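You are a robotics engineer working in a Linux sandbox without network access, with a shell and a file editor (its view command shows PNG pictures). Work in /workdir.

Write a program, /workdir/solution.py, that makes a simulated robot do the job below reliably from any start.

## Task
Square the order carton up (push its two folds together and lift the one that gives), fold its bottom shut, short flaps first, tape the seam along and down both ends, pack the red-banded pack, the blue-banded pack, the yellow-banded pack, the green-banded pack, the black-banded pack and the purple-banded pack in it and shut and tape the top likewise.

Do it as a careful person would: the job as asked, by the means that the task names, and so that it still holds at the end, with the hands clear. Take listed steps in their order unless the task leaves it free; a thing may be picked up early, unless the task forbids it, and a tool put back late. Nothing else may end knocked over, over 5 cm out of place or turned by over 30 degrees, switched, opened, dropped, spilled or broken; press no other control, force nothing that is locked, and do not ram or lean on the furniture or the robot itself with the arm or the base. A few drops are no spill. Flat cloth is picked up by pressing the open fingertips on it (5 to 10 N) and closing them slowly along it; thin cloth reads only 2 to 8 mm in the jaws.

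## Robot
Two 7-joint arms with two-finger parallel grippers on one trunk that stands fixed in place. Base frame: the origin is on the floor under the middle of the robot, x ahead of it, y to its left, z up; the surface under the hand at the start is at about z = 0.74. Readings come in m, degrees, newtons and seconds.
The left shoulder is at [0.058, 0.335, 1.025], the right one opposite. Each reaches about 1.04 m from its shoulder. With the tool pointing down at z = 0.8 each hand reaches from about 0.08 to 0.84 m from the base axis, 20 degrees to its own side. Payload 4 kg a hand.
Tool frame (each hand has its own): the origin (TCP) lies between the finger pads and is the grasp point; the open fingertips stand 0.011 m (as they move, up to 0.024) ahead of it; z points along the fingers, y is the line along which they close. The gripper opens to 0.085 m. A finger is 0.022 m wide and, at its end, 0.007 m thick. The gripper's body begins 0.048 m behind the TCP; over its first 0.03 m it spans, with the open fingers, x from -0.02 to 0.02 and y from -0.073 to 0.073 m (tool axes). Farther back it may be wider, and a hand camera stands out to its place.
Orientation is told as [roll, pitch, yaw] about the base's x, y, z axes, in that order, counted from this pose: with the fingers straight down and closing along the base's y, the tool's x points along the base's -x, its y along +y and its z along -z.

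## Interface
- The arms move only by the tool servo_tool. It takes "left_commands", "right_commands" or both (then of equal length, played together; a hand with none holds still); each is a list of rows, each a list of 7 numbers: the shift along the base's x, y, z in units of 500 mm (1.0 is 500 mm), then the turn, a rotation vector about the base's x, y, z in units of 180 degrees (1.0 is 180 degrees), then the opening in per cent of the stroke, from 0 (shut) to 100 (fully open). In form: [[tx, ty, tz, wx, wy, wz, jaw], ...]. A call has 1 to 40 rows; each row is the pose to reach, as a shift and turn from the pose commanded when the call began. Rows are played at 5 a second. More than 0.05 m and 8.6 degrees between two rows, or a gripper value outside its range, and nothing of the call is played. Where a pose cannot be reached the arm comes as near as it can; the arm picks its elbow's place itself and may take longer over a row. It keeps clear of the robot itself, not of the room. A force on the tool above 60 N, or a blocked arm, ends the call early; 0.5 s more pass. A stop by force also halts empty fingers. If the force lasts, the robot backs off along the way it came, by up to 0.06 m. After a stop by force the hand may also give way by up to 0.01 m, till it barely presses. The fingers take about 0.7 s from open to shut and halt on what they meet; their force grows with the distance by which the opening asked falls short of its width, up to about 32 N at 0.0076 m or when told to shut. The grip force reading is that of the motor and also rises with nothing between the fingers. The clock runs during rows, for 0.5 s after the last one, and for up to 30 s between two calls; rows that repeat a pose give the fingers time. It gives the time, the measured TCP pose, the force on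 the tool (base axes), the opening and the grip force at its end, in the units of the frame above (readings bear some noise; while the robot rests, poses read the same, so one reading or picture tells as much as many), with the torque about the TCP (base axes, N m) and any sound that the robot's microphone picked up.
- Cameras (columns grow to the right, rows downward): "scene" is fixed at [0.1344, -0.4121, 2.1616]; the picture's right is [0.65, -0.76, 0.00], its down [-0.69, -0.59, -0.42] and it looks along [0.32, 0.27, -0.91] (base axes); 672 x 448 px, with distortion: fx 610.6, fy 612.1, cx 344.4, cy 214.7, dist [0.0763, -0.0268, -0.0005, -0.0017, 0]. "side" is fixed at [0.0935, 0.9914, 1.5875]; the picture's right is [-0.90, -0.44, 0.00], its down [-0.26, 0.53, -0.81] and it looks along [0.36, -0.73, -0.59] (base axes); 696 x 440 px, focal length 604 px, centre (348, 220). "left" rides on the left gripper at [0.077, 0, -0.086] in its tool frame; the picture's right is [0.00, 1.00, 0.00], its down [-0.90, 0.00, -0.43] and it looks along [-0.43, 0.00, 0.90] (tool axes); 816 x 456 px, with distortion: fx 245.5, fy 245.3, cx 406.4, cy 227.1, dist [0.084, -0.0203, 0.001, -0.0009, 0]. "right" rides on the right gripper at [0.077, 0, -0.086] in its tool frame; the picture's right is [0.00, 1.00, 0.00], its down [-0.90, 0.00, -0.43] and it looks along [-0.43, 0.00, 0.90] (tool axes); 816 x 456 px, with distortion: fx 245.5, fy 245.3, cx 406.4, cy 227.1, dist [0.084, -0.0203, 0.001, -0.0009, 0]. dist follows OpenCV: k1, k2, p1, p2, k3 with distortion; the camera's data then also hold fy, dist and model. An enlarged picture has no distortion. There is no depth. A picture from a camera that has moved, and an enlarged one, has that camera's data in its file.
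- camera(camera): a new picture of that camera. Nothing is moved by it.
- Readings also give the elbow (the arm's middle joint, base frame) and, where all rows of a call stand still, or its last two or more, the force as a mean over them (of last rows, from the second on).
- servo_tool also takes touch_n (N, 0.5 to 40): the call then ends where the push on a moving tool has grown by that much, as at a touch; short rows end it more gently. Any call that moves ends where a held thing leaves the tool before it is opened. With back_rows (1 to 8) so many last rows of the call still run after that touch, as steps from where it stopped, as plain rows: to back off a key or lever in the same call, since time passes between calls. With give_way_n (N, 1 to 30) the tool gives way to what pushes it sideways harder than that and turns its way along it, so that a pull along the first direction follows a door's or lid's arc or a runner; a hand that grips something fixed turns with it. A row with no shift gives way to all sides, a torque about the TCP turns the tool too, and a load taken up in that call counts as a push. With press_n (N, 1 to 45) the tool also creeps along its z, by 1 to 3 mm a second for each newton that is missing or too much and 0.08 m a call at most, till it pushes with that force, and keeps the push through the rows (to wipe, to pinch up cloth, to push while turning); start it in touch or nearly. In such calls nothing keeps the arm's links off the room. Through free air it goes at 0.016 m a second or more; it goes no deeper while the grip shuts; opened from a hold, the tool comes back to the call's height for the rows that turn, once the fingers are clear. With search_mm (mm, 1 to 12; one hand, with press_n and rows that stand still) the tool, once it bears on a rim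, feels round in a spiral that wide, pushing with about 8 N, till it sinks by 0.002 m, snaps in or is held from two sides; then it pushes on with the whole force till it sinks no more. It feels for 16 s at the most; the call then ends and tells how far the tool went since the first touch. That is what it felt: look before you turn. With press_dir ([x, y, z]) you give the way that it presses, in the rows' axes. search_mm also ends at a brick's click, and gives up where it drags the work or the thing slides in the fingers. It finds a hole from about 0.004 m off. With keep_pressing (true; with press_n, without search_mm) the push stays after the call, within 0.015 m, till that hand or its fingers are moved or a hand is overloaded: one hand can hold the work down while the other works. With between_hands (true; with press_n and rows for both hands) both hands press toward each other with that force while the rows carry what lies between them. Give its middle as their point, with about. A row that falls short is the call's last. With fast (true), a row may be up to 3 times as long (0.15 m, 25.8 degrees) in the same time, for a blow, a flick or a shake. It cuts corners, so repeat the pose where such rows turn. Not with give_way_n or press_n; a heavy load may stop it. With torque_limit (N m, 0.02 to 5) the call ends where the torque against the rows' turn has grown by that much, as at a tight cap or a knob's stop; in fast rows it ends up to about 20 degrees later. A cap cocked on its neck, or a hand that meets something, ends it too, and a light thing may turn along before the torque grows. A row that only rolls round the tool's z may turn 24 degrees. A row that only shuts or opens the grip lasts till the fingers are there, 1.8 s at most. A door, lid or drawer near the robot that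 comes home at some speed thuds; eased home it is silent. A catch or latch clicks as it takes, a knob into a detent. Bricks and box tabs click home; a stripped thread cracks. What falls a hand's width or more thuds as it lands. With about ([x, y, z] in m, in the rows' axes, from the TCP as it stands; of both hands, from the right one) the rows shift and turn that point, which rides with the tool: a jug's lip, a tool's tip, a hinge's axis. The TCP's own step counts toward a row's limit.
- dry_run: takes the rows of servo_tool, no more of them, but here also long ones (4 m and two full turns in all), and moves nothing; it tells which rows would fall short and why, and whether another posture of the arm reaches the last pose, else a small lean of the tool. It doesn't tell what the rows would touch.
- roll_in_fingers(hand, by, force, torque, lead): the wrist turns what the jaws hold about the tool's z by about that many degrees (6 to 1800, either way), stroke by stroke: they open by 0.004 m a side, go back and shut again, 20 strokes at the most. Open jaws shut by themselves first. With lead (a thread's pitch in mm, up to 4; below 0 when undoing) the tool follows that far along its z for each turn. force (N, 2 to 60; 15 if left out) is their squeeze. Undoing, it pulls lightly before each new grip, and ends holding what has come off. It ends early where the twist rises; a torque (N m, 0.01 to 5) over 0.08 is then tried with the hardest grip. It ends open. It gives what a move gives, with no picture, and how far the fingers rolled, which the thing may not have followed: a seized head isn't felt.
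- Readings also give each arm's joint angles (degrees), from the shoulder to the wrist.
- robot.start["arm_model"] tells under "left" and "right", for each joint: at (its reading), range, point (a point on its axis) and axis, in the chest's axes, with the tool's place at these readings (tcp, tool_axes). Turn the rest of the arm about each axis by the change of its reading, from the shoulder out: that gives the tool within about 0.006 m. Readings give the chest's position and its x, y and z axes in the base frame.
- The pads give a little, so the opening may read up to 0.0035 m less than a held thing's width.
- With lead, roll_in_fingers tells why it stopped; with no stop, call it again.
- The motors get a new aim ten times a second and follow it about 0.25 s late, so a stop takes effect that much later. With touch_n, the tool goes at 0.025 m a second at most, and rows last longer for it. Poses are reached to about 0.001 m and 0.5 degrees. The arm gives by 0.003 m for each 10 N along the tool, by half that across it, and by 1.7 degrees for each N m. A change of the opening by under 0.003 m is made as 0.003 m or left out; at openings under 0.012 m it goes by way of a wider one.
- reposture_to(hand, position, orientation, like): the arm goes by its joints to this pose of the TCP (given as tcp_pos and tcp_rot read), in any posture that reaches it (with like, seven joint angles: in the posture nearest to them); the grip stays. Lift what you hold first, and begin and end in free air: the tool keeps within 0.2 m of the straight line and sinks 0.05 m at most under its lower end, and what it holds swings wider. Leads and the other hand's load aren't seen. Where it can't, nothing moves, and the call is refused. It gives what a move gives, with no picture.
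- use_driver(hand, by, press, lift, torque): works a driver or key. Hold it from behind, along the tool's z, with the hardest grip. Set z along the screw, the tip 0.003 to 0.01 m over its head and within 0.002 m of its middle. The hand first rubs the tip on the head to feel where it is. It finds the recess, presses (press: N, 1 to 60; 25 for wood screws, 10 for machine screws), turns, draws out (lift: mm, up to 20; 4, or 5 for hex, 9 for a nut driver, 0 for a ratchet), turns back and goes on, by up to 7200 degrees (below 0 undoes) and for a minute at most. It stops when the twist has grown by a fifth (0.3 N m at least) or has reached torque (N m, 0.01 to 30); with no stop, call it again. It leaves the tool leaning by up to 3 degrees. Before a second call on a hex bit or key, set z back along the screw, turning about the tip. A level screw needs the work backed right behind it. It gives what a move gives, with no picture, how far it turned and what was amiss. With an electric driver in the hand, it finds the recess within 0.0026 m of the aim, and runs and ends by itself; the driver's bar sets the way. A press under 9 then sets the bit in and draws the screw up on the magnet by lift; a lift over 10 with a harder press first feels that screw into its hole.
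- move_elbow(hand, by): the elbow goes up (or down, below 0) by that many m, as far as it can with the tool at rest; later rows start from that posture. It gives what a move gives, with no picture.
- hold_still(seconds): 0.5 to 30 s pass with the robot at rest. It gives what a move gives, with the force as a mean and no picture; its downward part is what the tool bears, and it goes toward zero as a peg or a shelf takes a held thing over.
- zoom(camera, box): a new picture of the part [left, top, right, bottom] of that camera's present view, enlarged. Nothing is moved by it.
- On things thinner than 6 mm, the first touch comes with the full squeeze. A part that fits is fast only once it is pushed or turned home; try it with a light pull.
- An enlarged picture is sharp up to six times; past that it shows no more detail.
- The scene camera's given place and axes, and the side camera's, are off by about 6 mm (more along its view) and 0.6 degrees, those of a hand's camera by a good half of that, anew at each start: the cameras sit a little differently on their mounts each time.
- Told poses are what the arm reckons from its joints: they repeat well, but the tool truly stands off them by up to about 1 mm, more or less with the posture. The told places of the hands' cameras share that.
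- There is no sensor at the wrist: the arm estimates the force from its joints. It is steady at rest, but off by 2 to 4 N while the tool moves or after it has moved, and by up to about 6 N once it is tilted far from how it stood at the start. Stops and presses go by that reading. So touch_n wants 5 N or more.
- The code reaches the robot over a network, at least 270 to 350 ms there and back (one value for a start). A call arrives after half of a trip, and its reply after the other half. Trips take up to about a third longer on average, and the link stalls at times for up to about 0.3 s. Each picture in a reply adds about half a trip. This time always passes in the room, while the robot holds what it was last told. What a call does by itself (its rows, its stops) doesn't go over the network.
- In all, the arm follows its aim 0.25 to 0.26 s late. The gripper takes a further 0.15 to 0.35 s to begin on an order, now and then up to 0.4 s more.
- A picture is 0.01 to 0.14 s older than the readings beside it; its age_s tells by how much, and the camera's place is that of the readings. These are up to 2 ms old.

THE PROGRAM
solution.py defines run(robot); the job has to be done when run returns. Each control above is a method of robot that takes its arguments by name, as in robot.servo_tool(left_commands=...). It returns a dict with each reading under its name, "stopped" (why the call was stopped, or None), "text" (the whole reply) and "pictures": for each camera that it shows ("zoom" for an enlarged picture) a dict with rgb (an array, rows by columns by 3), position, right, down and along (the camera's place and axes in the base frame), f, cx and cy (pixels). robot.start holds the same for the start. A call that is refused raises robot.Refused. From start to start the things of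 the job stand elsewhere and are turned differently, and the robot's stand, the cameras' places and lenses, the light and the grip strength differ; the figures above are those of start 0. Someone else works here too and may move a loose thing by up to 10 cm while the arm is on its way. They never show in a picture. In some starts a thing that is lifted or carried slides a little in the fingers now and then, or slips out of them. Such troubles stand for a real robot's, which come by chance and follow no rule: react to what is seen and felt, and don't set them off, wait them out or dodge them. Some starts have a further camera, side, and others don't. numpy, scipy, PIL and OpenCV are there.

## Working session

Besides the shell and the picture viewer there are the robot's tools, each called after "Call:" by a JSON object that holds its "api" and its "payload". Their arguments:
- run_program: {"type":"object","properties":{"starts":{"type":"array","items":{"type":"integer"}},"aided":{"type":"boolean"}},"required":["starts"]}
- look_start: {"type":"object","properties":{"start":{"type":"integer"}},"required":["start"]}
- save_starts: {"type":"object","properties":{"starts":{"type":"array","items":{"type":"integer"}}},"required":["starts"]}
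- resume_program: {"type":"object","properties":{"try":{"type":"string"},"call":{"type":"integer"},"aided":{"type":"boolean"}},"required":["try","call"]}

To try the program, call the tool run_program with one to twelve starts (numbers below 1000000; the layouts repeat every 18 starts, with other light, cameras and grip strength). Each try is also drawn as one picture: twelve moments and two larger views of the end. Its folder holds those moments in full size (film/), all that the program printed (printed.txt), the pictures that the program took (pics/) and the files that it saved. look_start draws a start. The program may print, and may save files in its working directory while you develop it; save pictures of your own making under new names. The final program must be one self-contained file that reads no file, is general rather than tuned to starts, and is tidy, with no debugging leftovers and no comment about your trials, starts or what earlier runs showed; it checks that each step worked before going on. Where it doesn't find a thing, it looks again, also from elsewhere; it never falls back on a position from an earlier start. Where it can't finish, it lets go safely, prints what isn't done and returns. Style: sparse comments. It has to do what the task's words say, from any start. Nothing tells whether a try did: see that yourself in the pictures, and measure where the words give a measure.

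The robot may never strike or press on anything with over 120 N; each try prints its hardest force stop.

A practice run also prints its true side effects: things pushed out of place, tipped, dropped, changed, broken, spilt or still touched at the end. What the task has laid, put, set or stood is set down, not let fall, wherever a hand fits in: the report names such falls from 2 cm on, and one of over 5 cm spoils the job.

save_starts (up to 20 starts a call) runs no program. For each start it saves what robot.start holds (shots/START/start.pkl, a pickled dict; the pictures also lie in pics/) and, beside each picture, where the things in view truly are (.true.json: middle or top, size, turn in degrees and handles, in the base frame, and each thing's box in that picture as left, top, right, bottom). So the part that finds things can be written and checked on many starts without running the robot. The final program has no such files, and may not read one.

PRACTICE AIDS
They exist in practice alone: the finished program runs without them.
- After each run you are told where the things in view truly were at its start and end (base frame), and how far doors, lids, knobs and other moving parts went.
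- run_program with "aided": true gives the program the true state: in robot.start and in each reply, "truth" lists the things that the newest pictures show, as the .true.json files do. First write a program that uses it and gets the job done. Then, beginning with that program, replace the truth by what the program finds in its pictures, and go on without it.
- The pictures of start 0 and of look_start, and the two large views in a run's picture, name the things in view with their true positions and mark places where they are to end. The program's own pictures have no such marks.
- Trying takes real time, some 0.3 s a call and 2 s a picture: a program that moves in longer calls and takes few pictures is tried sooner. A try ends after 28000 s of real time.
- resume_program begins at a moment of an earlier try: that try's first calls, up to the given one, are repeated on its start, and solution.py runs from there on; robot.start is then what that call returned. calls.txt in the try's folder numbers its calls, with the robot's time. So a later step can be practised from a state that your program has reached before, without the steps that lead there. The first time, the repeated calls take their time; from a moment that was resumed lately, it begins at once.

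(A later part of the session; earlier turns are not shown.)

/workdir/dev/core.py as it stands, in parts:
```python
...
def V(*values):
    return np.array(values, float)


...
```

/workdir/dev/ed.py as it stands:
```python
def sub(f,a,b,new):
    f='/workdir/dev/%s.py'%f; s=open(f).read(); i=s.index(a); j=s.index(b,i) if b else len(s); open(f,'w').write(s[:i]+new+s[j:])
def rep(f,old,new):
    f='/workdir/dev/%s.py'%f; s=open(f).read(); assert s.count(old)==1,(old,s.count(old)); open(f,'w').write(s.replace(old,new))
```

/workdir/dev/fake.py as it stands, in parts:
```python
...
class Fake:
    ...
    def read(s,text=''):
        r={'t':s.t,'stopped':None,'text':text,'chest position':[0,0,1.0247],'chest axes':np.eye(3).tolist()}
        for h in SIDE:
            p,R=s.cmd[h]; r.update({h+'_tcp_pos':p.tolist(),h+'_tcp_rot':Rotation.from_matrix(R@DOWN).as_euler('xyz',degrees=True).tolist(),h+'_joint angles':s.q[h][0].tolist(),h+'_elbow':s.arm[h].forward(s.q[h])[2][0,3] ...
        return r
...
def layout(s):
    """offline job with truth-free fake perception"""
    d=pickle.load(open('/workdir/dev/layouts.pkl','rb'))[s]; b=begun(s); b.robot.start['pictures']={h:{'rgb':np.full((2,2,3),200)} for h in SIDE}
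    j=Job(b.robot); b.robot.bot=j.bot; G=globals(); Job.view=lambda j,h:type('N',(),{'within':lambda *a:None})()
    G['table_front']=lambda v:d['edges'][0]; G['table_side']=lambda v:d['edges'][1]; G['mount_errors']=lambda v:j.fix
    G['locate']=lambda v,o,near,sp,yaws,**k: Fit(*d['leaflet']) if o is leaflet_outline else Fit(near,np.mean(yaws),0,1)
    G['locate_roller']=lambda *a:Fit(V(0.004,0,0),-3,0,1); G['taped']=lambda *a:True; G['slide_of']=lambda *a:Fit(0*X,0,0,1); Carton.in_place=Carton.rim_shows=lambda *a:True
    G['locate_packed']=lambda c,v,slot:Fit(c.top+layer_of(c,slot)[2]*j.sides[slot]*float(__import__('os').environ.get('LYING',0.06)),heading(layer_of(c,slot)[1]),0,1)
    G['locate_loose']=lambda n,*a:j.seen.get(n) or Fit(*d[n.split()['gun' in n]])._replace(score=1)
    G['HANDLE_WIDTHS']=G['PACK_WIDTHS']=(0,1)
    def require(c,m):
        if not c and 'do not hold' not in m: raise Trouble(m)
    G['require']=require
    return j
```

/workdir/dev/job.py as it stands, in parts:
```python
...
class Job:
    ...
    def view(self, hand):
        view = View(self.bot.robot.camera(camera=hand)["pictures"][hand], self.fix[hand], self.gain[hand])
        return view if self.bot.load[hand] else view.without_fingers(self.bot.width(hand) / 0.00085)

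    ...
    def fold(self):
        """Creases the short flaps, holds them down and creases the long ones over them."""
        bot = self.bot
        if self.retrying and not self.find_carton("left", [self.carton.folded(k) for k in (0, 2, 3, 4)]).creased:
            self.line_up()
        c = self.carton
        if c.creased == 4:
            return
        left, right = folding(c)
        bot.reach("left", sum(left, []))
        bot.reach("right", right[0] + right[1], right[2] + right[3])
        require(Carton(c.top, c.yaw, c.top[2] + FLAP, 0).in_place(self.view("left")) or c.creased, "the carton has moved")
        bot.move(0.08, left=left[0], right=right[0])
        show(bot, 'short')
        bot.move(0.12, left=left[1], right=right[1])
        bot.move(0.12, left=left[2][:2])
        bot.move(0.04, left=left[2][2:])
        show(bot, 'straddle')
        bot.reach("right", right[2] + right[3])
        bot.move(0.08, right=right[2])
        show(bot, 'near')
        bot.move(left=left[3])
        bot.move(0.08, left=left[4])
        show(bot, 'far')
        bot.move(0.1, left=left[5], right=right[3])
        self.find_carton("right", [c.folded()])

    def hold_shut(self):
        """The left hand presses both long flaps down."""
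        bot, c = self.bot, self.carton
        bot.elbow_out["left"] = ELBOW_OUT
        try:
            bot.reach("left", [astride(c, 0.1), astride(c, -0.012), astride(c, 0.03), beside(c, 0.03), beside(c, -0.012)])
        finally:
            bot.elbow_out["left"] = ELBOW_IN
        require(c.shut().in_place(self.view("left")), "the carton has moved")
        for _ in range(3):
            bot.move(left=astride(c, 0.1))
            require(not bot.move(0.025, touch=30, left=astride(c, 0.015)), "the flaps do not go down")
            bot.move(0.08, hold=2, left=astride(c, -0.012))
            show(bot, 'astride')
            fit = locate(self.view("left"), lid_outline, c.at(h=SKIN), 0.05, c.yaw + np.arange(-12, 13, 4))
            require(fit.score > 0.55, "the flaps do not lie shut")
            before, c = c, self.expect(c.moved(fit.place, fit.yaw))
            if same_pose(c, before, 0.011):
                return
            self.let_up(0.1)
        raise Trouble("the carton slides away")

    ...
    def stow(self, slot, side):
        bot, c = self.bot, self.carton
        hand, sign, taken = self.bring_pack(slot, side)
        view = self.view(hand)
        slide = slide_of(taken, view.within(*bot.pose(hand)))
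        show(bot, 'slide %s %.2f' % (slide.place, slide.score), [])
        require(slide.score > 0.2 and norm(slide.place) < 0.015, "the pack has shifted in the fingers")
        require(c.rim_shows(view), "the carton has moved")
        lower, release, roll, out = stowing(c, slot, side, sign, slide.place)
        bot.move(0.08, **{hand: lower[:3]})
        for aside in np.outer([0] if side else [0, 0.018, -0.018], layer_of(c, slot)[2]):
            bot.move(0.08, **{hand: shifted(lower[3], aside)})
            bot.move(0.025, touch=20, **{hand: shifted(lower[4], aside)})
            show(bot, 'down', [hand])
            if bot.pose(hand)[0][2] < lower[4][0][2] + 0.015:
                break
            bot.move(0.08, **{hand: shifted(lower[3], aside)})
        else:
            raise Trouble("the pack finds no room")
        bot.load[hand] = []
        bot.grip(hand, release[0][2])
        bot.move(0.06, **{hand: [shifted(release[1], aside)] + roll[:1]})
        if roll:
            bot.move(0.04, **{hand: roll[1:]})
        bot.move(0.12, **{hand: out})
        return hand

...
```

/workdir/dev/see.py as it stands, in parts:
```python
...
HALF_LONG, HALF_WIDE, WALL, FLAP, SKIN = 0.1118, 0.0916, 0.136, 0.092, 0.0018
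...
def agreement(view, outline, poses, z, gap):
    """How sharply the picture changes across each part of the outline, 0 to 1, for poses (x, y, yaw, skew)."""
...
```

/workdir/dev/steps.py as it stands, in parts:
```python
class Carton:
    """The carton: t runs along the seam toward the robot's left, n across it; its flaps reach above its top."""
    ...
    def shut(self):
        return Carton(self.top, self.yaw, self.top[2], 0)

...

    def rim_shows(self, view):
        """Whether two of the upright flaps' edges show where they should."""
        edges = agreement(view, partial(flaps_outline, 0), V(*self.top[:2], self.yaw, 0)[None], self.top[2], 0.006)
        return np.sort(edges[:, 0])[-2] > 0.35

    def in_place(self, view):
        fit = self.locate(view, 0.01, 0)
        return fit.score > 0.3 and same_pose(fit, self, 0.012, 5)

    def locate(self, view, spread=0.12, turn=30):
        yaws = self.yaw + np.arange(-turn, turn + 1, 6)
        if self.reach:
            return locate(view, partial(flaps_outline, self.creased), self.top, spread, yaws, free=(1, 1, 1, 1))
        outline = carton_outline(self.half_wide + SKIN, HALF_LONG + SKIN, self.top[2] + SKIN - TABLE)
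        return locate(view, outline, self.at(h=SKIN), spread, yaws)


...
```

```bash
cd /workdir && cat > dev/e3.py <<'EOF'
exec(open('dev/ed.py').read())
sub('steps','    def rim_shows','        if self.reach:','''    def rim(self, view):
        """How well the upright flaps' edges show where they should, the best first."""
        edges = agreement(view, partial(flaps_outline, 0), V(*self.top[:2], self.yaw, 0)[None], self.top[2], 0.006)
        return -np.sort(-edges[:, 0])

    def locate(self, view, spread=0.12):
        yaws = self.yaw + np.arange(-30, 31, 6)
''')
rep('job','require(c.rim_shows(view), ','require(c.rim(view)[1] > 0.35 / self.doubt(), ')
rep('job','require(Carton(c.top, c.yaw, c.top[2] + FLAP, 0).in_place(self.view("left")) or c.creased, ','require(self.retrying or c.rim(self.view("left"))[0] > 0.18, ')
rep('job','0.35 / self.doubt()','0.35 / (1 + self.retrying)')
rep('job','''        require(c.shut().in_place(self.view("left")), "the carton has moved")
''','')
rep('fake','Carton.in_place=Carton.rim_shows=lambda *a:True','Carton.rim=lambda *a:[1,1]')
EOF
python3 dev/e3.py; for f in runs/06[0-5]*/log.txt; do sed -n '/^== 0 /,/^sq/p' $f | grep moved | sed "s|^|$f|"; done | head; grep -h "moved.*ban\|moved.*purple\|moved.*yellow\|moved.*green\|moved.*black" runs/063*/log.txt | wc -l;  for f in runs/06[135]*/log.txt; do sed -n '/^== 0 /,/^== 9/p' $f | grep "moved" | grep -v "order\|red tape"| sed "s|^|$f|"; done | head
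```

```text
runs/060_start19/log.txtTROUBLE the flat carton has moved square:1231 confirm:1198 require:34
runs/060_start19/log.txtTROUBLE the flat carton has moved square:1231 confirm:1198 require:34
runs/060_start19/log.txtTROUBLE the flat carton has moved square:1231 confirm:1198 require:34
runs/060_start19/log.txtTROUBLE the flat carton has moved square:1231 confirm:1198 require:34
runs/060_start19/log.txtTROUBLE the flat carton has moved square:1231 confirm:1198 require:34
runs/060_start22/log.txtTROUBLE the flat carton has moved square:1231 confirm:1198 require:34
runs/060_start22/log.txtTROUBLE the flat carton has moved square:1231 confirm:1198 require:34
runs/060_start22/log.txtTROUBLE the flat carton has moved square:1231 confirm:1198 require:34
runs/060_start22/log.txtTROUBLE the flat carton has moved square:1231 confirm:1198 require:34
runs/060_start22/log.txtTROUBLE the flat carton has moved square:1231 confirm:1198 require:34
147
runs/065_start116/log.txt    moved #27 green-ba [0.789, 0.152, 0.766] 170.0 90
```

```bash
cd /workdir && ./mk2 -
```

```text
(no output)
```

Call:
{"api": "run_program", "payload": {"starts": [142,144,145,148,149,150,151,152,154,157,158,161], "aided": true}}

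```text
start 142: the program ran to its end; ended at 1296 s after 430 calls; force stops 0; side effects: none; picture: runs/066_start142/film.png
truly, at the start (base frame, m): order carton middle [0.57, 0.048, 0.742], turned -93.0 degrees; red-banded pack middle [0.394, 0.338, 0.765], turned -2.0 degrees; order carton inside top [0.508, 0.051, 0.833], turned -93.0 degrees; blue-banded pack middle [0.488, 0.274, 0.765], turned 1.0 degrees; yellow-banded pack middle [0.574, 0.302, 0.765], turned -4.0 degrees; green-banded pack middle [0.757, 0.29, 0.765], turned -26.0 degrees; black-banded pack middle [0.472, -0.446, 0.765], turned 101.0 degrees; purple-banded pack middle [0.733, -0.492, 0.765], turned 85.0 degrees; order carton back bottom flap middle [0.448, -0.126, 0.752], turned to 0.0 degrees (shut 90.0, open 0.0); order carton back wall middle [0.562, -0.132, 0.752], turned to 178.0 degrees (shut 90.0, open 0.0); red tape gun middle [0.58, -0.316, 0.769], turned 1.0 degrees; order carton back top flap middle [0.675, -0.137, 0.752], turned to 0.0 degrees (shut 90.0, open 0.0); order carton left bottom flap middle [0.461, 0.073, 0.749], turned to 0.0 degrees (shut 90.0, open 0.0); order carton left wall middle [0.571, 0.068, 0.749], turned to 2.0 degrees (shut 90.0, open 0.0); order carton front bottom flap middle [0.456, 0.053, 0.742], turned to 0.0 degrees (shut 90.0, open 0.0); order carton left top flap middle [0.681, 0.063, 0.749], turned to 0.0 degrees (shut 90.0, open 0.0)
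truly, at the end (base frame, m): order carton middle [0.537, -0.053, 0.81], turned 147.0 degrees; red-banded pack middle [0.633, 0.072, 0.772], turned -123.0 degrees; order carton inside top [0.587, 0.024, 0.748], turned 147.0 degrees; blue-banded pack middle [0.563, -0.038, 0.772], turned 57.0 degrees; yellow-banded pack middle [0.598, 0.017, 0.772], turned 57.0 degrees; green-banded pack middle [0.515, 0.072, 0.816], turned -34.0 degrees; black-banded pack middle [0.657, -0.02, 0.815], turned 150.0 degrees; purple-banded pack middle [0.588, 0.024, 0.821], turned 147.0 degrees; red tape gun middle [0.579, -0.316, 0.769], turned 2.0 degrees; order carton right top flap middle [0.531, 0.062, 0.874], turned to 89.9 degrees (shut 90.0, open 0.0); order carton right wall middle [0.492, 0.086, 0.81], turned to 88.4 degrees (shut 90.0, open 0.0); order carton back top flap middle [0.609, 0.065, 0.878], turned to 90.2 degrees (shut 90.0, open 0.0); order carton front top flap middle [0.562, -0.015, 0.878], turned to 90.2 degrees (shut 90.0, open 0.0); order carton back wall middle [0.633, 0.103, 0.81], turned to 91.6 degrees (shut 90.0, open 0.0); green hose plug middle [0.425, 0.617, 0.748], turned -180.0 degrees; white hose plug middle [0.505, 0.612, 0.748], turned -180.0 degrees
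truly, parts that move: order carton back bottom flap turns from 90 (shut) to 0 (open) degrees: 0 at the start, 0 to 90.3 on the way, 90 at the end; order carton back wall turns from 90 (shut) to 0 (open) degrees: 178 at the start, 45 to 178 on the way, 91.6 at the end; order carton back top flap turns from 90 (shut) to 0 (open) degrees: 0 at the start, 0 to 90.3 on the way, 90.2 at the end; order carton left bottom flap turns from 90 (shut) to 0 (open) degrees: 0 at the start, 0 to 100.2 on the way, 89.7 at the end; order carton left wall turns from 90 (shut) to 0 (open) degrees: 2 at the start, 2 to 135 on the way, 88.4 at the end; order carton front bottom flap turns from 90 (shut) to 0 (open) degrees: 0 at the start, 0 to 90.4 on the way, 90 at the end; order carton left top flap turns from 90 (shut) to 0 (open) degrees: 0 at the start, 0 to 99 on the way, 89.9 at the end; order carton front top flap turns from 90 (shut) to 0 (open) degrees: 0 at the start, -0.2 to 90.4 on the way, 90.2 at the end
18@416 troubles 1

start 144: the program ran to its end; ended at 1176 s after 373 calls; force stops 0; side effects: none; picture: runs/066_start144/film.png
truly, at the start (base frame, m): order carton middle [0.595, 0.02, 0.742], turned -90.0 degrees; red-banded pack middle [0.457, 0.276, 0.765], turned 0.0 degrees; order carton inside top [0.533, 0.02, 0.833], turned -90.0 degrees; blue-banded pack middle [0.542, 0.276, 0.765], turned 0.0 degrees; yellow-banded pack middle [0.627, 0.276, 0.765], turned 0.0 degrees; green-banded pack middle [0.712, 0.276, 0.765], turned 0.0 degrees; black-banded pack middle [0.514, -0.51, 0.765], turned 90.0 degrees; purple-banded pack middle [0.724, -0.51, 0.765], turned 90.0 degrees; order carton back bottom flap middle [0.481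, -0.16, 0.752], turned to 0.0 degrees (shut 90.0, open 0.0); order carton left bottom flap middle [0.485, 0.04, 0.749], turned to 0.0 degrees (shut 90.0, open 0.0); order carton back wall middle [0.595, -0.16, 0.752], turned to 178.0 degrees (shut 90.0, open 0.0); order carton left wall middle [0.595, 0.04, 0.749], turned to 2.0 degrees (shut 90.0, open 0.0); order carton front bottom flap middle [0.481, 0.02, 0.742], turned to 0.0 degrees (shut 90.0, open 0.0); order carton left top flap middle [0.705, 0.04, 0.749], turned to 0.0 degrees (shut 90.0, open 0.0); red tape gun middle [0.594, -0.375, 0.769], turned 0.0 degrees; order carton front top flap middle [0.709, 0.02, 0.742], turned to 0.0 degrees (shut 90.0, open 0.0)
truly, at the end (base frame, m): order carton middle [0.538, -0.052, 0.81], turned 148.0 degrees; red-banded pack middle [0.631, 0.074, 0.773], turned -123.0 degrees; order carton inside top [0.587, 0.026, 0.748], turned 148.0 degrees; blue-banded pack middle [0.564, -0.037, 0.772], turned 58.0 degrees; yellow-banded pack middle [0.599, 0.016, 0.772], turned 58.0 degrees; green-banded pack middle [0.513, 0.072, 0.814], turned -37.0 degrees; black-banded pack middle [0.654, -0.015, 0.816], turned 150.0 degrees; purple-banded pack middle [0.586, 0.025, 0.821], turned 148.0 degrees; order carton right top flap middle [0.53, 0.064, 0.874], turned to 90.0 degrees (shut 90.0, open 0.0); red tape gun middle [0.602, -0.376, 0.769], turned -1.0 degrees; order carton right wall middle [0.49, 0.087, 0.81], turned to 87.9 degrees (shut 90.0, open 0.0); order carton back top flap middle [0.607, 0.068, 0.878], turned to 90.2 degrees (shut 90.0, open 0.0); green hose plug middle [0.475, 0.567, 0.748], turned -180.0 degrees; order carton front top flap middle [0.563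, -0.013, 0.878], turned to 90.2 degrees (shut 90.0, open 0.0); order carton back wall middle [0.631, 0.107, 0.81], turned to 92.1 degrees (shut 90.0, open 0.0); white hose plug middle [0.555, 0.562, 0.748], turned -180.0 degrees
truly, parts that move: order carton back bottom flap turns from 90 (shut) to 0 (open) degrees: 0 at the start, 0 to 90.3 on the way, 90 at the end; order carton left bottom flap turns from 90 (shut) to 0 (open) degrees: 0 at the start, 0 to 99.5 on the way, 89.7 at the end; order carton back wall turns from 90 (shut) to 0 (open) degrees: 178 at the start, 45 to 178 on the way, 92.1 at the end; order carton left wall turns from 90 (shut) to 0 (open) degrees: 2 at the start, 2 to 135 on the way, 87.9 at the end; order carton front bottom flap turns from 90 (shut) to 0 (open) degrees: 0 at the start, 0 to 90.4 on the way, 90 at the end; order carton left top flap turns from 90 (shut) to 0 (open) degrees: 0 at the start, 0 to 100.4 on the way, 90 at the end; order carton front top flap turns from 90 (shut) to 0 (open) degrees: 0 at the start, -0.2 to 90.3 on the way, 90.2 at the end; order carton back top flap turns from 90 (shut) to 0 (open) degrees: 0 at the start, 0 to 90.3 on the way, 90.2 at the end
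18@368 troubles 0

start 145: the program ran to its end; ended at 1249 s after 413 calls; force stops 0; side effects: none; picture: runs/066_start145/film.png
truly, at the start (base frame, m): order carton middle [0.495, 0.07, 0.742], turned -90.0 degrees; red-banded pack middle [0.357, 0.326, 0.765], turned 0.0 degrees; order carton inside top [0.433, 0.07, 0.833], turned -90.0 degrees; blue-banded pack middle [0.442, 0.326, 0.765], turned 0.0 degrees; yellow-banded pack middle [0.527, 0.326, 0.765], turned 0.0 degrees; green-banded pack middle [0.612, 0.326, 0.765], turned 0.0 degrees; black-banded pack middle [0.415, -0.46, 0.765], turned 90.0 degrees; purple-banded pack middle [0.625, -0.46, 0.765], turned 90.0 degrees; order carton back wall middle [0.495, -0.11, 0.752], turned to 178.0 degrees (shut 90.0, open 0.0); order carton back bottom flap middle [0.381, -0.11, 0.752], turned to 0.0 degrees (shut 90.0, open 0.0); order carton back top flap middle [0.609, -0.11, 0.752], turned to 0.0 degrees (shut 90.0, open 0.0); red tape gun middle [0.494, -0.324, 0.769], turned 0.0 degrees; order carton front bottom flap middle [0.381, 0.07, 0.742], turned to 0.0 degrees (shut 90.0, open 0.0); order carton left wall middle [0.495, 0.09, 0.749], turned to 2.0 degrees (shut 90.0, open 0.0); order carton left bottom flap middle [0.385, 0.09, 0.749], turned to 0.0 degrees (shut 90.0, open 0.0); order carton left top flap middle [0.605, 0.09, 0.749], turned to 0.0 degrees (shut 90.0, open 0.0)
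truly, at the end (base frame, m): order carton middle [0.507, -0.014, 0.81], turned 153.0 degrees; red-banded pack middle [0.587, 0.121, 0.772], turned -117.0 degrees; order carton inside top [0.548, 0.068, 0.748], turned 153.0 degrees; blue-banded pack middle [0.529, 0.004, 0.772], turned 63.0 degrees; yellow-banded pack middle [0.558, 0.061, 0.772], turned 64.0 degrees; green-banded pack middle [0.469, 0.106, 0.816], turned -30.0 degrees; black-banded pack middle [0.619, 0.031, 0.815], turned 153.0 degrees; purple-banded pack middle [0.545, 0.069, 0.821], turned 153.0 degrees; red tape gun middle [0.495, -0.323, 0.769], turned 1.0 degrees; order carton right top flap middle [0.487, 0.1, 0.874], turned to 89.9 degrees (shut 90.0, open 0.0); order carton back top flap middle [0.563, 0.112, 0.878], turned to 90.2 degrees (shut 90.0, open 0.0); order carton right wall middle [0.445, 0.12, 0.81], turned to 87.9 degrees (shut 90.0, open 0.0); order carton back wall middle [0.584, 0.153, 0.81], turned to 92.1 degrees (shut 90.0, open 0.0); order carton front top flap middle [0.527, 0.027, 0.878], turned to 90.2 degrees (shut 90.0, open 0.0); order carton left top flap middle [0.604, 0.038, 0.874], turned to 89.9 degrees (shut 90.0, open 0.0); white hose plug middle [0.455, 0.612, 0.748], turned -180.0 degrees
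truly, parts that move: order carton back wall turns from 90 (shut) to 0 (open) degrees: 178 at the start, 45 to 178 on the way, 92.1 at the end; order carton back bottom flap turns from 90 (shut) to 0 (open) degrees: 0 at the start, 0 to 90.3 on the way, 90 at the end; order carton back top flap turns from 90 (shut) to 0 (open) degrees: 0 at the start, 0 to 90.3 on the way, 90.2 at the end; order carton front bottom flap turns from 90 (shut) to 0 (open) degrees: 0 at the start, -0.1 to 90.4 on the way, 90 at the end; order carton left wall turns from 90 (shut) to 0 (open) degrees: 2 at the start, 2 to 135 on the way, 87.9 at the end; order carton left bottom flap turns from 90 (shut) to 0 (open) degrees: 0 at the start, -0.1 to 99.9 on the way, 89.7 at the end; order carton left top flap turns from 90 (shut) to 0 (open) degrees: 0 at the start, 0 to 102.4 on the way, 89.9 at the end; order carton front top flap turns from 90 (shut) to 0 (open) degrees: 0 at the start, -0.5 to 90.4 on the way, 90.2 at the end
18@399 troubles 1

start 148: the program ran to its end; ended at 1183 s after 375 calls; force stops 0; side effects: none; picture: runs/066_start148/film.png
truly, at the start (base frame, m): order carton middle [0.628, 0.198, 0.742], turned -75.0 degrees; red-banded pack middle [0.446, 0.386, 0.765], turned 6.0 degrees; order carton inside top [0.568, 0.182, 0.833], turned -75.0 degrees; blue-banded pack middle [0.542, 0.426, 0.765], turned 0.0 degrees; yellow-banded pack middle [0.627, 0.426, 0.765], turned 0.0 degrees; green-banded pack middle [0.755, 0.436, 0.765], turned -1.0 degrees; black-banded pack middle [0.536, -0.395, 0.765], turned 92.0 degrees; purple-banded pack middle [0.777, -0.364, 0.765], turned 95.0 degrees; order carton back bottom flap middle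 [0.563, -0.005, 0.752], turned to 0.0 degrees (shut 90.0, open 0.0); red tape gun middle [0.63, -0.215, 0.769], turned -4.0 degrees; order carton back wall middle [0.673, 0.024, 0.752], turned to 178.0 degrees (shut 90.0, open 0.0); order carton left bottom flap middle [0.517, 0.19, 0.749], turned to 0.0 degrees (shut 90.0, open 0.0); order carton left wall middle [0.623, 0.218, 0.749], turned to 2.0 degrees (shut 90.0, open 0.0); order carton front bottom flap middle [0.518, 0.169, 0.742], turned to 0.0 degrees (shut 90.0, open 0.0); order carton left top flap middle [0.729, 0.245, 0.749], turned to 0.0 degrees (shut 90.0, open 0.0); order carton back top flap middle [0.783, 0.053, 0.752], turned to 0.0 degrees (shut 90.0, open 0.0)
truly, at the end (base frame, m): order carton middle [0.539, -0.05, 0.81], turned 148.0 degrees; red-banded pack middle [0.633, 0.075, 0.773], turned -122.0 degrees; order carton inside top [0.588, 0.027, 0.748], turned 148.0 degrees; blue-banded pack middle [0.566, -0.036, 0.772], turned 58.0 degrees; yellow-banded pack middle [0.6, 0.02, 0.772], turned 59.0 degrees; green-banded pack middle [0.513, 0.071, 0.815], turned -32.0 degrees; black-banded pack middle [0.656, -0.014, 0.815], turned 145.0 degrees; purple-banded pack middle [0.587, 0.027, 0.821], turned 148.0 degrees; order carton right top flap middle [0.531, 0.065, 0.874], turned to 90.0 degrees (shut 90.0, open 0.0); order carton front top flap middle [0.564, -0.012, 0.878], turned to 90.2 degrees (shut 90.0, open 0.0); order carton right wall middle [0.491, 0.088, 0.81], turned to 88.5 degrees (shut 90.0, open 0.0); order carton back top flap middle [0.609, 0.069, 0.878], turned to 90.2 degrees (shut 90.0, open 0.0); red tape gun middle [0.631, -0.214, 0.769], turned -4.0 degrees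; order carton left top flap middle [0.642, -0.007, 0.874], turned to 89.9 degrees (shut 90.0, open 0.0); order carton back wall middle [0.633, 0.108, 0.81], turned to 91.5 degrees (shut 90.0, open 0.0); order carton left wall middle [0.681, -0.03, 0.81], turned to 88.5 degrees (shut 90.0, open 0.0)
truly, parts that move: order carton back bottom flap turns from 90 (shut) to 0 (open) degrees: 0 at the start, 0 to 90.3 on the way, 90 at the end; order carton back wall turns from 90 (shut) to 0 (open) degrees: 178 at the start, 45 to 178 on the way, 91.5 at the end; order carton left bottom flap turns from 90 (shut) to 0 (open) degrees: 0 at the start, -0.1 to 100.6 on the way, 89.7 at the end; order carton left wall turns from 90 (shut) to 0 (open) degrees: 2 at the start, 2 to 135 on the way, 88.5 at the end; order carton front bottom flap turns from 90 (shut) to 0 (open) degrees: 0 at the start, -0.3 to 90.5 on the way, 90 at the end; order carton left top flap turns from 90 (shut) to 0 (open) degrees: 0 at the start, 0 to 101 on the way, 89.9 at the end; order carton back top flap turns from 90 (shut) to 0 (open) degrees: 0 at the start, 0 to 90.3 on the way, 90.2 at the end; order carton front top flap turns from 90 (shut) to 0 (open) degrees: 0 at the start, -0.2 to 90.4 on the way, 90.2 at the end
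18@371 troubles 0

start 149: the program ran to its end; ended at 1140 s after 369 calls; force stops 0; side effects: none; picture: runs/066_start149/film.png
truly, at the start (base frame, m): order carton middle [0.606, 0.177, 0.742], turned -85.0 degrees; red-banded pack middle [0.5, 0.457, 0.765], turned 6.0 degrees; order carton inside top [0.544, 0.172, 0.833], turned -85.0 degrees; blue-banded pack middle [0.593, 0.459, 0.765], turned 1.0 degrees; yellow-banded pack middle [0.677, 0.426, 0.765], turned 0.0 degrees; green-banded pack middle [0.762, 0.426, 0.765], turned 0.0 degrees; black-banded pack middle [0.545, -0.368, 0.765], turned 91.0 degrees; purple-banded pack middle [0.746, -0.413, 0.765], turned 74.0 degrees; order carton left bottom flap middle [0.495, 0.187, 0.749], turned to 0.0 degrees (shut 90.0, open 0.0); order carton left wall middle [0.604, 0.197, 0.749], turned to 2.0 degrees (shut 90.0, open 0.0); order carton back bottom flap middle [0.509, -0.012, 0.752], turned to 0.0 degrees (shut 90.0, open 0.0); order carton front bottom flap middle [0.492, 0.167, 0.742], turned to 0.0 degrees (shut 90.0, open 0.0); order carton left top flap middle [0.714, 0.207, 0.749], turned to 0.0 degrees (shut 90.0, open 0.0); order carton front top flap middle [0.719, 0.187, 0.742], turned to 0.0 degrees (shut 90.0, open 0.0); order carton back wall middle [0.622, -0.002, 0.752], turned to 178.0 degrees (shut 90.0, open 0.0); green hose plug middle [0.525, 0.717, 0.748], turned -180.0 degrees
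truly, at the end (base frame, m): order carton middle [0.538, -0.051, 0.81], turned 148.0 degrees; red-banded pack middle [0.631, 0.076, 0.772], turned -122.0 degrees; order carton inside top [0.586, 0.026, 0.748], turned 148.0 degrees; blue-banded pack middle [0.562, -0.035, 0.772], turned 58.0 degrees; yellow-banded pack middle [0.597, 0.018, 0.772], turned 58.0 degrees; green-banded pack middle [0.512, 0.074, 0.815], turned -36.0 degrees; black-banded pack middle [0.655, -0.017, 0.815], turned 150.0 degrees; purple-banded pack middle [0.584, 0.028, 0.821], turned 148.0 degrees; order carton right top flap middle [0.529, 0.065, 0.874], turned to 89.9 degrees (shut 90.0, open 0.0); order carton front top flap middle [0.562, -0.013, 0.878], turned to 90.2 degrees (shut 90.0, open 0.0); order carton right wall middle [0.489, 0.088, 0.81], turned to 87.9 degrees (shut 90.0, open 0.0); order carton back top flap middle [0.606, 0.069, 0.878], turned to 90.2 degrees (shut 90.0, open 0.0); order carton left top flap middle [0.639, -0.008, 0.874], turned to 89.9 degrees (shut 90.0, open 0.0); order carton back wall middle [0.63, 0.108, 0.81], turned to 92.1 degrees (shut 90.0, open 0.0); red tape gun middle [0.715, -0.225, 0.769], turned -1.0 degrees; order carton left wall middle [0.679, -0.031, 0.81], turned to 87.9 degrees (shut 90.0, open 0.0)
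truly, parts that move: order carton left bottom flap turns from 90 (shut) to 0 (open) degrees: 0 at the start, 0 to 99.1 on the way, 89.7 at the end; order carton left wall turns from 90 (shut) to 0 (open) degrees: 2 at the start, 2 to 135 on the way, 87.9 at the end; order carton back bottom flap turns from 90 (shut) to 0 (open) degrees: 0 at the start, 0 to 90.3 on the way, 90 at the end; order carton front bottom flap turns from 90 (shut) to 0 (open) degrees: 0 at the start, 0 to 90.4 on the way, 90 at the end; order carton left top flap turns from 90 (shut) to 0 (open) degrees: 0 at the start, 0 to 102.4 on the way, 89.9 at the end; order carton front top flap turns from 90 (shut) to 0 (open) degrees: 0 at the start, 0 to 90.3 on the way, 90.2 at the end; order carton back wall turns from 90 (shut) to 0 (open) degrees: 178 at the start, 45 to 178 on the way, 92.1 at the end; order carton back top flap turns from 90 (shut) to 0 (open) degrees: 0 at the start, 0 to 90.3 on the way, 90.2 at the end
18@365 troubles 0

start 150: the program ran to its end; ended at 683 s after 228 calls; force stops 0; side effects: none; picture: runs/066_start150/film.png
truly, at the start (base frame, m): order carton middle [0.535, 0.097, 0.742], turned -85.0 degrees; red-banded pack middle [0.404, 0.358, 0.765], turned 6.0 degrees; order carton inside top [0.473, 0.091, 0.833], turned -85.0 degrees; blue-banded pack middle [0.492, 0.326, 0.765], turned 0.0 degrees; yellow-banded pack middle [0.575, 0.321, 0.765], turned 2.0 degrees; green-banded pack middle [0.708, 0.309, 0.765], turned -2.0 degrees; black-banded pack middle [0.471, -0.497, 0.765], turned 95.0 degrees; purple-banded pack middle [0.758, -0.469, 0.765], turned 72.0 degrees; order carton back bottom flap middle [0.438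, -0.093, 0.752], turned to 0.0 degrees (shut 90.0, open 0.0); order carton left wall middle [0.533, 0.117, 0.749], turned to 2.0 degrees (shut 90.0, open 0.0); order carton back wall middle [0.552, -0.083, 0.752], turned to 178.0 degrees (shut 90.0, open 0.0); order carton left bottom flap middle [0.423, 0.106, 0.749], turned to 0.0 degrees (shut 90.0, open 0.0); order carton front bottom flap middle [0.421, 0.086, 0.742], turned to 0.0 degrees (shut 90.0, open 0.0); order carton left top flap middle [0.642, 0.127, 0.749], turned to 0.0 degrees (shut 90.0, open 0.0); order carton front top flap middle [0.648, 0.107, 0.742], turned to 0.0 degrees (shut 90.0, open 0.0); order carton back top flap middle [0.665, -0.072, 0.752], turned to 0.0 degrees (shut 90.0, open 0.0)
truly, at the end (base frame, m): order carton middle [0.566, -0.047, 0.81], turned 175.0 degrees; red-banded pack middle [0.404, 0.358, 0.765], turned 6.0 degrees; order carton inside top [0.574, 0.045, 0.748], turned 175.0 degrees; blue-banded pack middle [0.492, 0.326, 0.765], turned 0.0 degrees; yellow-banded pack middle [0.575, 0.332, 0.765], turned 1.0 degrees; green-banded pack middle [0.708, 0.309, 0.765], turned -2.0 degrees; black-banded pack middle [0.471, -0.497, 0.765], turned 95.0 degrees; purple-banded pack middle [0.758, -0.469, 0.765], turned 72.0 degrees; order carton right top flap middle [0.461, 0.055, 0.92], turned to 0.0 degrees (shut 90.0, open 0.0); order carton back top flap middle [0.579, 0.135, 0.924], turned to 1.1 degrees (shut 90.0, open 0.0); order carton front top flap middle [0.566, -0.047, 0.924], turned to 0.4 degrees (shut 90.0, open 0.0); order carton right wall middle [0.461, 0.055, 0.81], turned to 88.8 degrees (shut 90.0, open 0.0); order carton back wall middle [0.579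, 0.136, 0.81], turned to 91.2 degrees (shut 90.0, open 0.0); order carton left top flap middle [0.684, 0.035, 0.92], turned to 0.0 degrees (shut 90.0, open 0.0); order carton right bottom flap middle [0.507, 0.052, 0.745], turned to 89.8 degrees (shut 90.0, open 0.0); order carton back bottom flap middle [0.575, 0.091, 0.742], turned to 90.1 degrees (shut 90.0, open 0.0)
truly, parts that move: order carton back bottom flap turns from 90 (shut) to 0 (open) degrees: 0 at the start, 0 to 90.3 on the way, 90.1 at the end; order carton left wall turns from 90 (shut) to 0 (open) degrees: 2 at the start, 2 to 135 on the way, 88.8 at the end; order carton back wall turns from 90 (shut) to 0 (open) degrees: 178 at the start, 45 to 178 on the way, 91.2 at the end; order carton left bottom flap turns from 90 (shut) to 0 (open) degrees: 0 at the start, 0 to 99.7 on the way, 89.8 at the end; order carton front bottom flap turns from 90 (shut) to 0 (open) degrees: 0 at the start, 0 to 90.5 on the way, 90.1 at the end; order carton left top flap turns from 90 (shut) to 0 (open) degrees: 0 at the start, 0 to 0 on the way, 0 at the end; order carton front top flap turns from 90 (shut) to 0 (open) degrees: 0 at the start, 0 to 1 on the way, 0.4 at the end; order carton back top flap turns from 90 (shut) to 0 (open) degrees: 0 at the start, 0 to 1.5 on the way, 1.1 at the end
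GAVE UP line it up
8@177 troubles 5

start 151: the program ran to its end; ended at 1217 s after 397 calls; force stops 0; side effects: none; picture: runs/066_start151/film.png
truly, at the start (base frame, m): red-banded pack middle [0.548, 0.456, 0.765], turned 10.0 degrees; order carton inside top [0.616, 0.205, 0.833], turned -105.0 degrees; blue-banded pack middle [0.642, 0.426, 0.765], turned 0.0 degrees; yellow-banded pack middle [0.724, 0.465, 0.765], turned 1.0 degrees; green-banded pack middle [0.823, 0.462, 0.765], turned -1.0 degrees; black-banded pack middle [0.601, -0.37, 0.765], turned 96.0 degrees; purple-banded pack middle [0.896, -0.379, 0.765], turned 58.0 degrees; order carton left bottom flap middle [0.575, 0.236, 0.749], turned to 0.0 degrees (shut 90.0, open 0.0); order carton back bottom flap middle [0.519, 0.044, 0.752], turned to 0.0 degrees (shut 90.0, open 0.0); order carton front bottom flap middle [0.566, 0.218, 0.742], turned to 0.0 degrees (shut 90.0, open 0.0); order carton left wall middle [0.681, 0.208, 0.749], turned to 2.0 degrees (shut 90.0, open 0.0); order carton back wall middle [0.629, 0.015, 0.752], turned to 178.0 degrees (shut 90.0, open 0.0)
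truly, at the end (base frame, m): order carton middle [0.561, -0.049, 0.81], turned 150.0 degrees; red-banded pack middle [0.652, 0.08, 0.772], turned -120.0 degrees; order carton inside top [0.607, 0.03, 0.748], turned 150.0 degrees; blue-banded pack middle [0.587, -0.034, 0.772], turned 60.0 degrees; yellow-banded pack middle [0.62, 0.022, 0.772], turned 61.0 degrees; green-banded pack middle [0.533, 0.071, 0.816], turned -31.0 degrees; order carton right top flap middle [0.55, 0.064, 0.874], turned to 89.9 degrees (shut 90.0, open 0.0); order carton right wall middle [0.51, 0.087, 0.81], turned to 89.8 degrees (shut 90.0, open 0.0); order carton front top flap middle [0.584, -0.01, 0.878], turned to 90.2 degrees (shut 90.0, open 0.0); order carton back top flap middle [0.63, 0.07, 0.878], turned to 90.2 degrees (shut 90.0, open 0.0); order carton back wall middle [0.653, 0.11, 0.81], turned to 90.2 degrees (shut 90.0, open 0.0); order carton left top flap middle [0.664, -0.003, 0.874], turned to 89.9 degrees (shut 90.0, open 0.0)
truly, parts that move: order carton left bottom flap turns from 90 (shut) to 0 (open) degrees: 0 at the start, -0.2 to 98.9 on the way, 89.7 at the end; order carton back bottom flap turns from 90 (shut) to 0 (open) degrees: 0 at the start, 0 to 90.3 on the way, 90 at the end; order carton front bottom flap turns from 90 (shut) to 0 (open) degrees: 0 at the start, 0 to 90.5 on the way, 90 at the end; order carton left wall turns from 90 (shut) to 0 (open) degrees: 2 at the start, 2 to 135 on the way, 89.8 at the end; order carton back wall turns from 90 (shut) to 0 (open) degrees: 178 at the start, 45 to 178 on the way, 90.2 at the end; order carton left top flap turns from 90 (shut) to 0 (open) degrees: 0 at the start, 0 to 101.4 on the way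, 89.9 at the end; order carton front top flap turns from 90 (shut) to 0 (open) degrees: 0 at the start, 0 to 90.5 on the way, 90.2 at the end; order carton back top flap turns from 90 (shut) to 0 (open) degrees: 0 at the start, 0 to 90.3 on the way, 90.2 at the end
18@393 troubles 0

start 152: the program ran to its end; ended at 1203 s after 386 calls; force stops 0; side effects: none; picture: runs/066_start152/film.png
truly, at the start (base frame, m): order carton middle [0.567, 0.004, 0.742], turned -66.0 degrees; red-banded pack middle [0.455, 0.279, 0.765], turned 2.0 degrees; order carton inside top [0.51, -0.021, 0.833], turned -66.0 degrees; blue-banded pack middle [0.542, 0.276, 0.765], turned 0.0 degrees; yellow-banded pack middle [0.63, 0.32, 0.765], turned 1.0 degrees; green-banded pack middle [0.771, 0.156, 0.765], turned -16.0 degrees; black-banded pack middle [0.517, -0.532, 0.765], turned 109.0 degrees; purple-banded pack middle [0.745, -0.553, 0.765], turned 113.0 degrees; order carton back bottom flap middle [0.535, -0.207, 0.752], turned to 0.0 degrees (shut 90.0, open 0.0); order carton left bottom flap middle [0.458, -0.022, 0.749], turned to 0.0 degrees (shut 90.0, open 0.0); order carton front bottom flap middle [0.463, -0.042, 0.742], turned to 0.0 degrees (shut 90.0, open 0.0); order carton back wall middle [0.639, -0.161, 0.752], turned to 178.0 degrees (shut 90.0, open 0.0); order carton left wall middle [0.559, 0.022, 0.749], turned to 2.0 degrees (shut 90.0, open 0.0); red tape gun middle [0.61, -0.349, 0.769], turned -2.0 degrees; order carton left top flap middle [0.66, 0.066, 0.749], turned to 0.0 degrees (shut 90.0, open 0.0); order carton front top flap middle [0.672, 0.049, 0.742], turned to 0.0 degrees (shut 90.0, open 0.0)
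truly, at the end (base frame, m): order carton middle [0.538, -0.051, 0.81], turned 147.0 degrees; red-banded pack middle [0.632, 0.063, 0.773], turned 59.0 degrees; order carton inside top [0.588, 0.026, 0.748], turned 147.0 degrees; blue-banded pack middle [0.576, -0.036, 0.772], turned 57.0 degrees; yellow-banded pack middle [0.606, 0.015, 0.772], turned 58.0 degrees; green-banded pack middle [0.514, 0.074, 0.772], turned -31.0 degrees; black-banded pack middle [0.527, 0.066, 0.82], turned 150.0 degrees; purple-banded pack middle [0.585, 0.027, 0.821], turned 148.0 degrees; order carton right top flap middle [0.53, 0.065, 0.874], turned to 90.0 degrees (shut 90.0, open 0.0); order carton right wall middle [0.491, 0.088, 0.81], turned to 87.9 degrees (shut 90.0, open 0.0); red tape gun middle [0.613, -0.363, 0.769], turned -6.0 degrees; order carton back top flap middle [0.607, 0.068, 0.878], turned to 90.2 degrees (shut 90.0, open 0.0); order carton front top flap middle [0.563, -0.013, 0.878], turned to 90.2 degrees (shut 90.0, open 0.0); order carton back wall middle [0.632, 0.107, 0.81], turned to 92.1 degrees (shut 90.0, open 0.0); yellow hose plug middle [0.435, 0.632, 0.748], turned -180.0 degrees; order carton left top flap middle [0.64, -0.009, 0.874], turned to 90.0 degrees (shut 90.0, open 0.0)
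truly, parts that move: order carton back bottom flap turns from 90 (shut) to 0 (open) degrees: 0 at the start, 0 to 90.3 on the way, 90 at the end; order carton left bottom flap turns from 90 (shut) to 0 (open) degrees: 0 at the start, 0 to 100.6 on the way, 89.7 at the end; order carton front bottom flap turns from 90 (shut) to 0 (open) degrees: 0 at the start, 0 to 90.4 on the way, 90 at the end; order carton back wall turns from 90 (shut) to 0 (open) degrees: 178 at the start, 45 to 178 on the way, 92.1 at the end; order carton left wall turns from 90 (shut) to 0 (open) degrees: 2 at the start, 2 to 135 on the way, 87.9 at the end; order carton left top flap turns from 90 (shut) to 0 (open) degrees: 0 at the start, 0 to 101.8 on the way, 90 at the end; order carton front top flap turns from 90 (shut) to 0 (open) degrees: 0 at the start, -0.5 to 90.4 on the way, 90.2 at the end; order carton back top flap turns from 90 (shut) to 0 (open) degrees: 0 at the start, 0 to 90.3 on the way, 90.2 at the end
18@382 troubles 1

start 154: the program ran to its end; ended at 1140 s after 371 calls; force stops 0; side effects: none; picture: runs/066_start154/film.png
truly, at the start (base frame, m): order carton middle [0.638, 0.141, 0.742], turned -86.0 degrees; red-banded pack middle [0.502, 0.329, 0.765], turned 8.0 degrees; order carton inside top [0.576, 0.137, 0.833], turned -86.0 degrees; blue-banded pack middle [0.594, 0.392, 0.765], turned 2.0 degrees; yellow-banded pack middle [0.677, 0.376, 0.765], turned 0.0 degrees; green-banded pack middle [0.855, 0.371, 0.765], turned -24.0 degrees; black-banded pack middle [0.559, -0.433, 0.765], turned 68.0 degrees; purple-banded pack middle [0.772, -0.43, 0.765], turned 71.0 degrees; order carton back bottom flap middle [0.536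, -0.046, 0.752], turned to 0.0 degrees (shut 90.0, open 0.0); order carton left bottom flap middle [0.527, 0.154, 0.749], turned to 0.0 degrees (shut 90.0, open 0.0); order carton front bottom flap middle [0.524, 0.133, 0.742], turned to 0.0 degrees (shut 90.0, open 0.0); order carton back wall middle [0.649, -0.039, 0.752], turned to 178.0 degrees (shut 90.0, open 0.0); order carton left wall middle [0.637, 0.161, 0.749], turned to 2.0 degrees (shut 90.0, open 0.0); red tape gun middle [0.633, -0.244, 0.769], turned -14.0 degrees; order carton left top flap middle [0.746, 0.168, 0.749], turned to 0.0 degrees (shut 90.0, open 0.0); order carton back top flap middle [0.763, -0.031, 0.752], turned to 0.0 degrees (shut 90.0, open 0.0)
truly, at the end (base frame, m): order carton middle [0.534, -0.052, 0.81], turned 148.0 degrees; red-banded pack middle [0.628, 0.074, 0.772], turned -123.0 degrees; order carton inside top [0.583, 0.025, 0.748], turned 148.0 degrees; blue-banded pack middle [0.557, -0.036, 0.772], turned 58.0 degrees; yellow-banded pack middle [0.593, 0.018, 0.772], turned 58.0 degrees; green-banded pack middle [0.508, 0.071, 0.816], turned -36.0 degrees; black-banded pack middle [0.653, -0.018, 0.815], turned 153.0 degrees; purple-banded pack middle [0.582, 0.025, 0.821], turned 148.0 degrees; order carton right top flap middle [0.526, 0.063, 0.874], turned to 90.0 degrees (shut 90.0, open 0.0); order carton right wall middle [0.487, 0.086, 0.81], turned to 88.4 degrees (shut 90.0, open 0.0); order carton back top flap middle [0.604, 0.067, 0.878], turned to 90.2 degrees (shut 90.0, open 0.0); red tape gun middle [0.637, -0.25, 0.769], turned -16.0 degrees; order carton front top flap middle [0.558, -0.014, 0.878], turned to 90.2 degrees (shut 90.0, open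 0.0); order carton back wall middle [0.628, 0.105, 0.81], turned to 91.6 degrees (shut 90.0, open 0.0); order carton left top flap middle [0.636, -0.01, 0.874], turned to 90.0 degrees (shut 90.0, open 0.0)
truly, parts that move: order carton back bottom flap turns from 90 (shut) to 0 (open) degrees: 0 at the start, 0 to 90.3 on the way, 90 at the end; order carton left bottom flap turns from 90 (shut) to 0 (open) degrees: 0 at the start, -0.1 to 100.4 on the way, 89.8 at the end; order carton front bottom flap turns from 90 (shut) to 0 (open) degrees: 0 at the start, 0 to 90.4 on the way, 90 at the end; order carton back wall turns from 90 (shut) to 0 (open) degrees: 178 at the start, 45 to 178 on the way, 91.6 at the end; order carton left wall turns from 90 (shut) to 0 (open) degrees: 2 at the start, 2 to 135 on the way, 88.4 at the end; order carton left top flap turns from 90 (shut) to 0 (open) degrees: 0 at the start, 0 to 100.4 on the way, 90 at the end; order carton back top flap turns from 90 (shut) to 0 (open) degrees: 0 at the start, 0 to 90.3 on the way, 90.2 at the end; order carton front top flap turns from 90 (shut) to 0 (open) degrees: 0 at the start, -0.3 to 90.4 on the way, 90.2 at the end
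18@367 troubles 0

start 157: the program ran to its end; ended at 1295 s after 419 calls; force stops 0; side effects: none; picture: runs/066_start157/film.png
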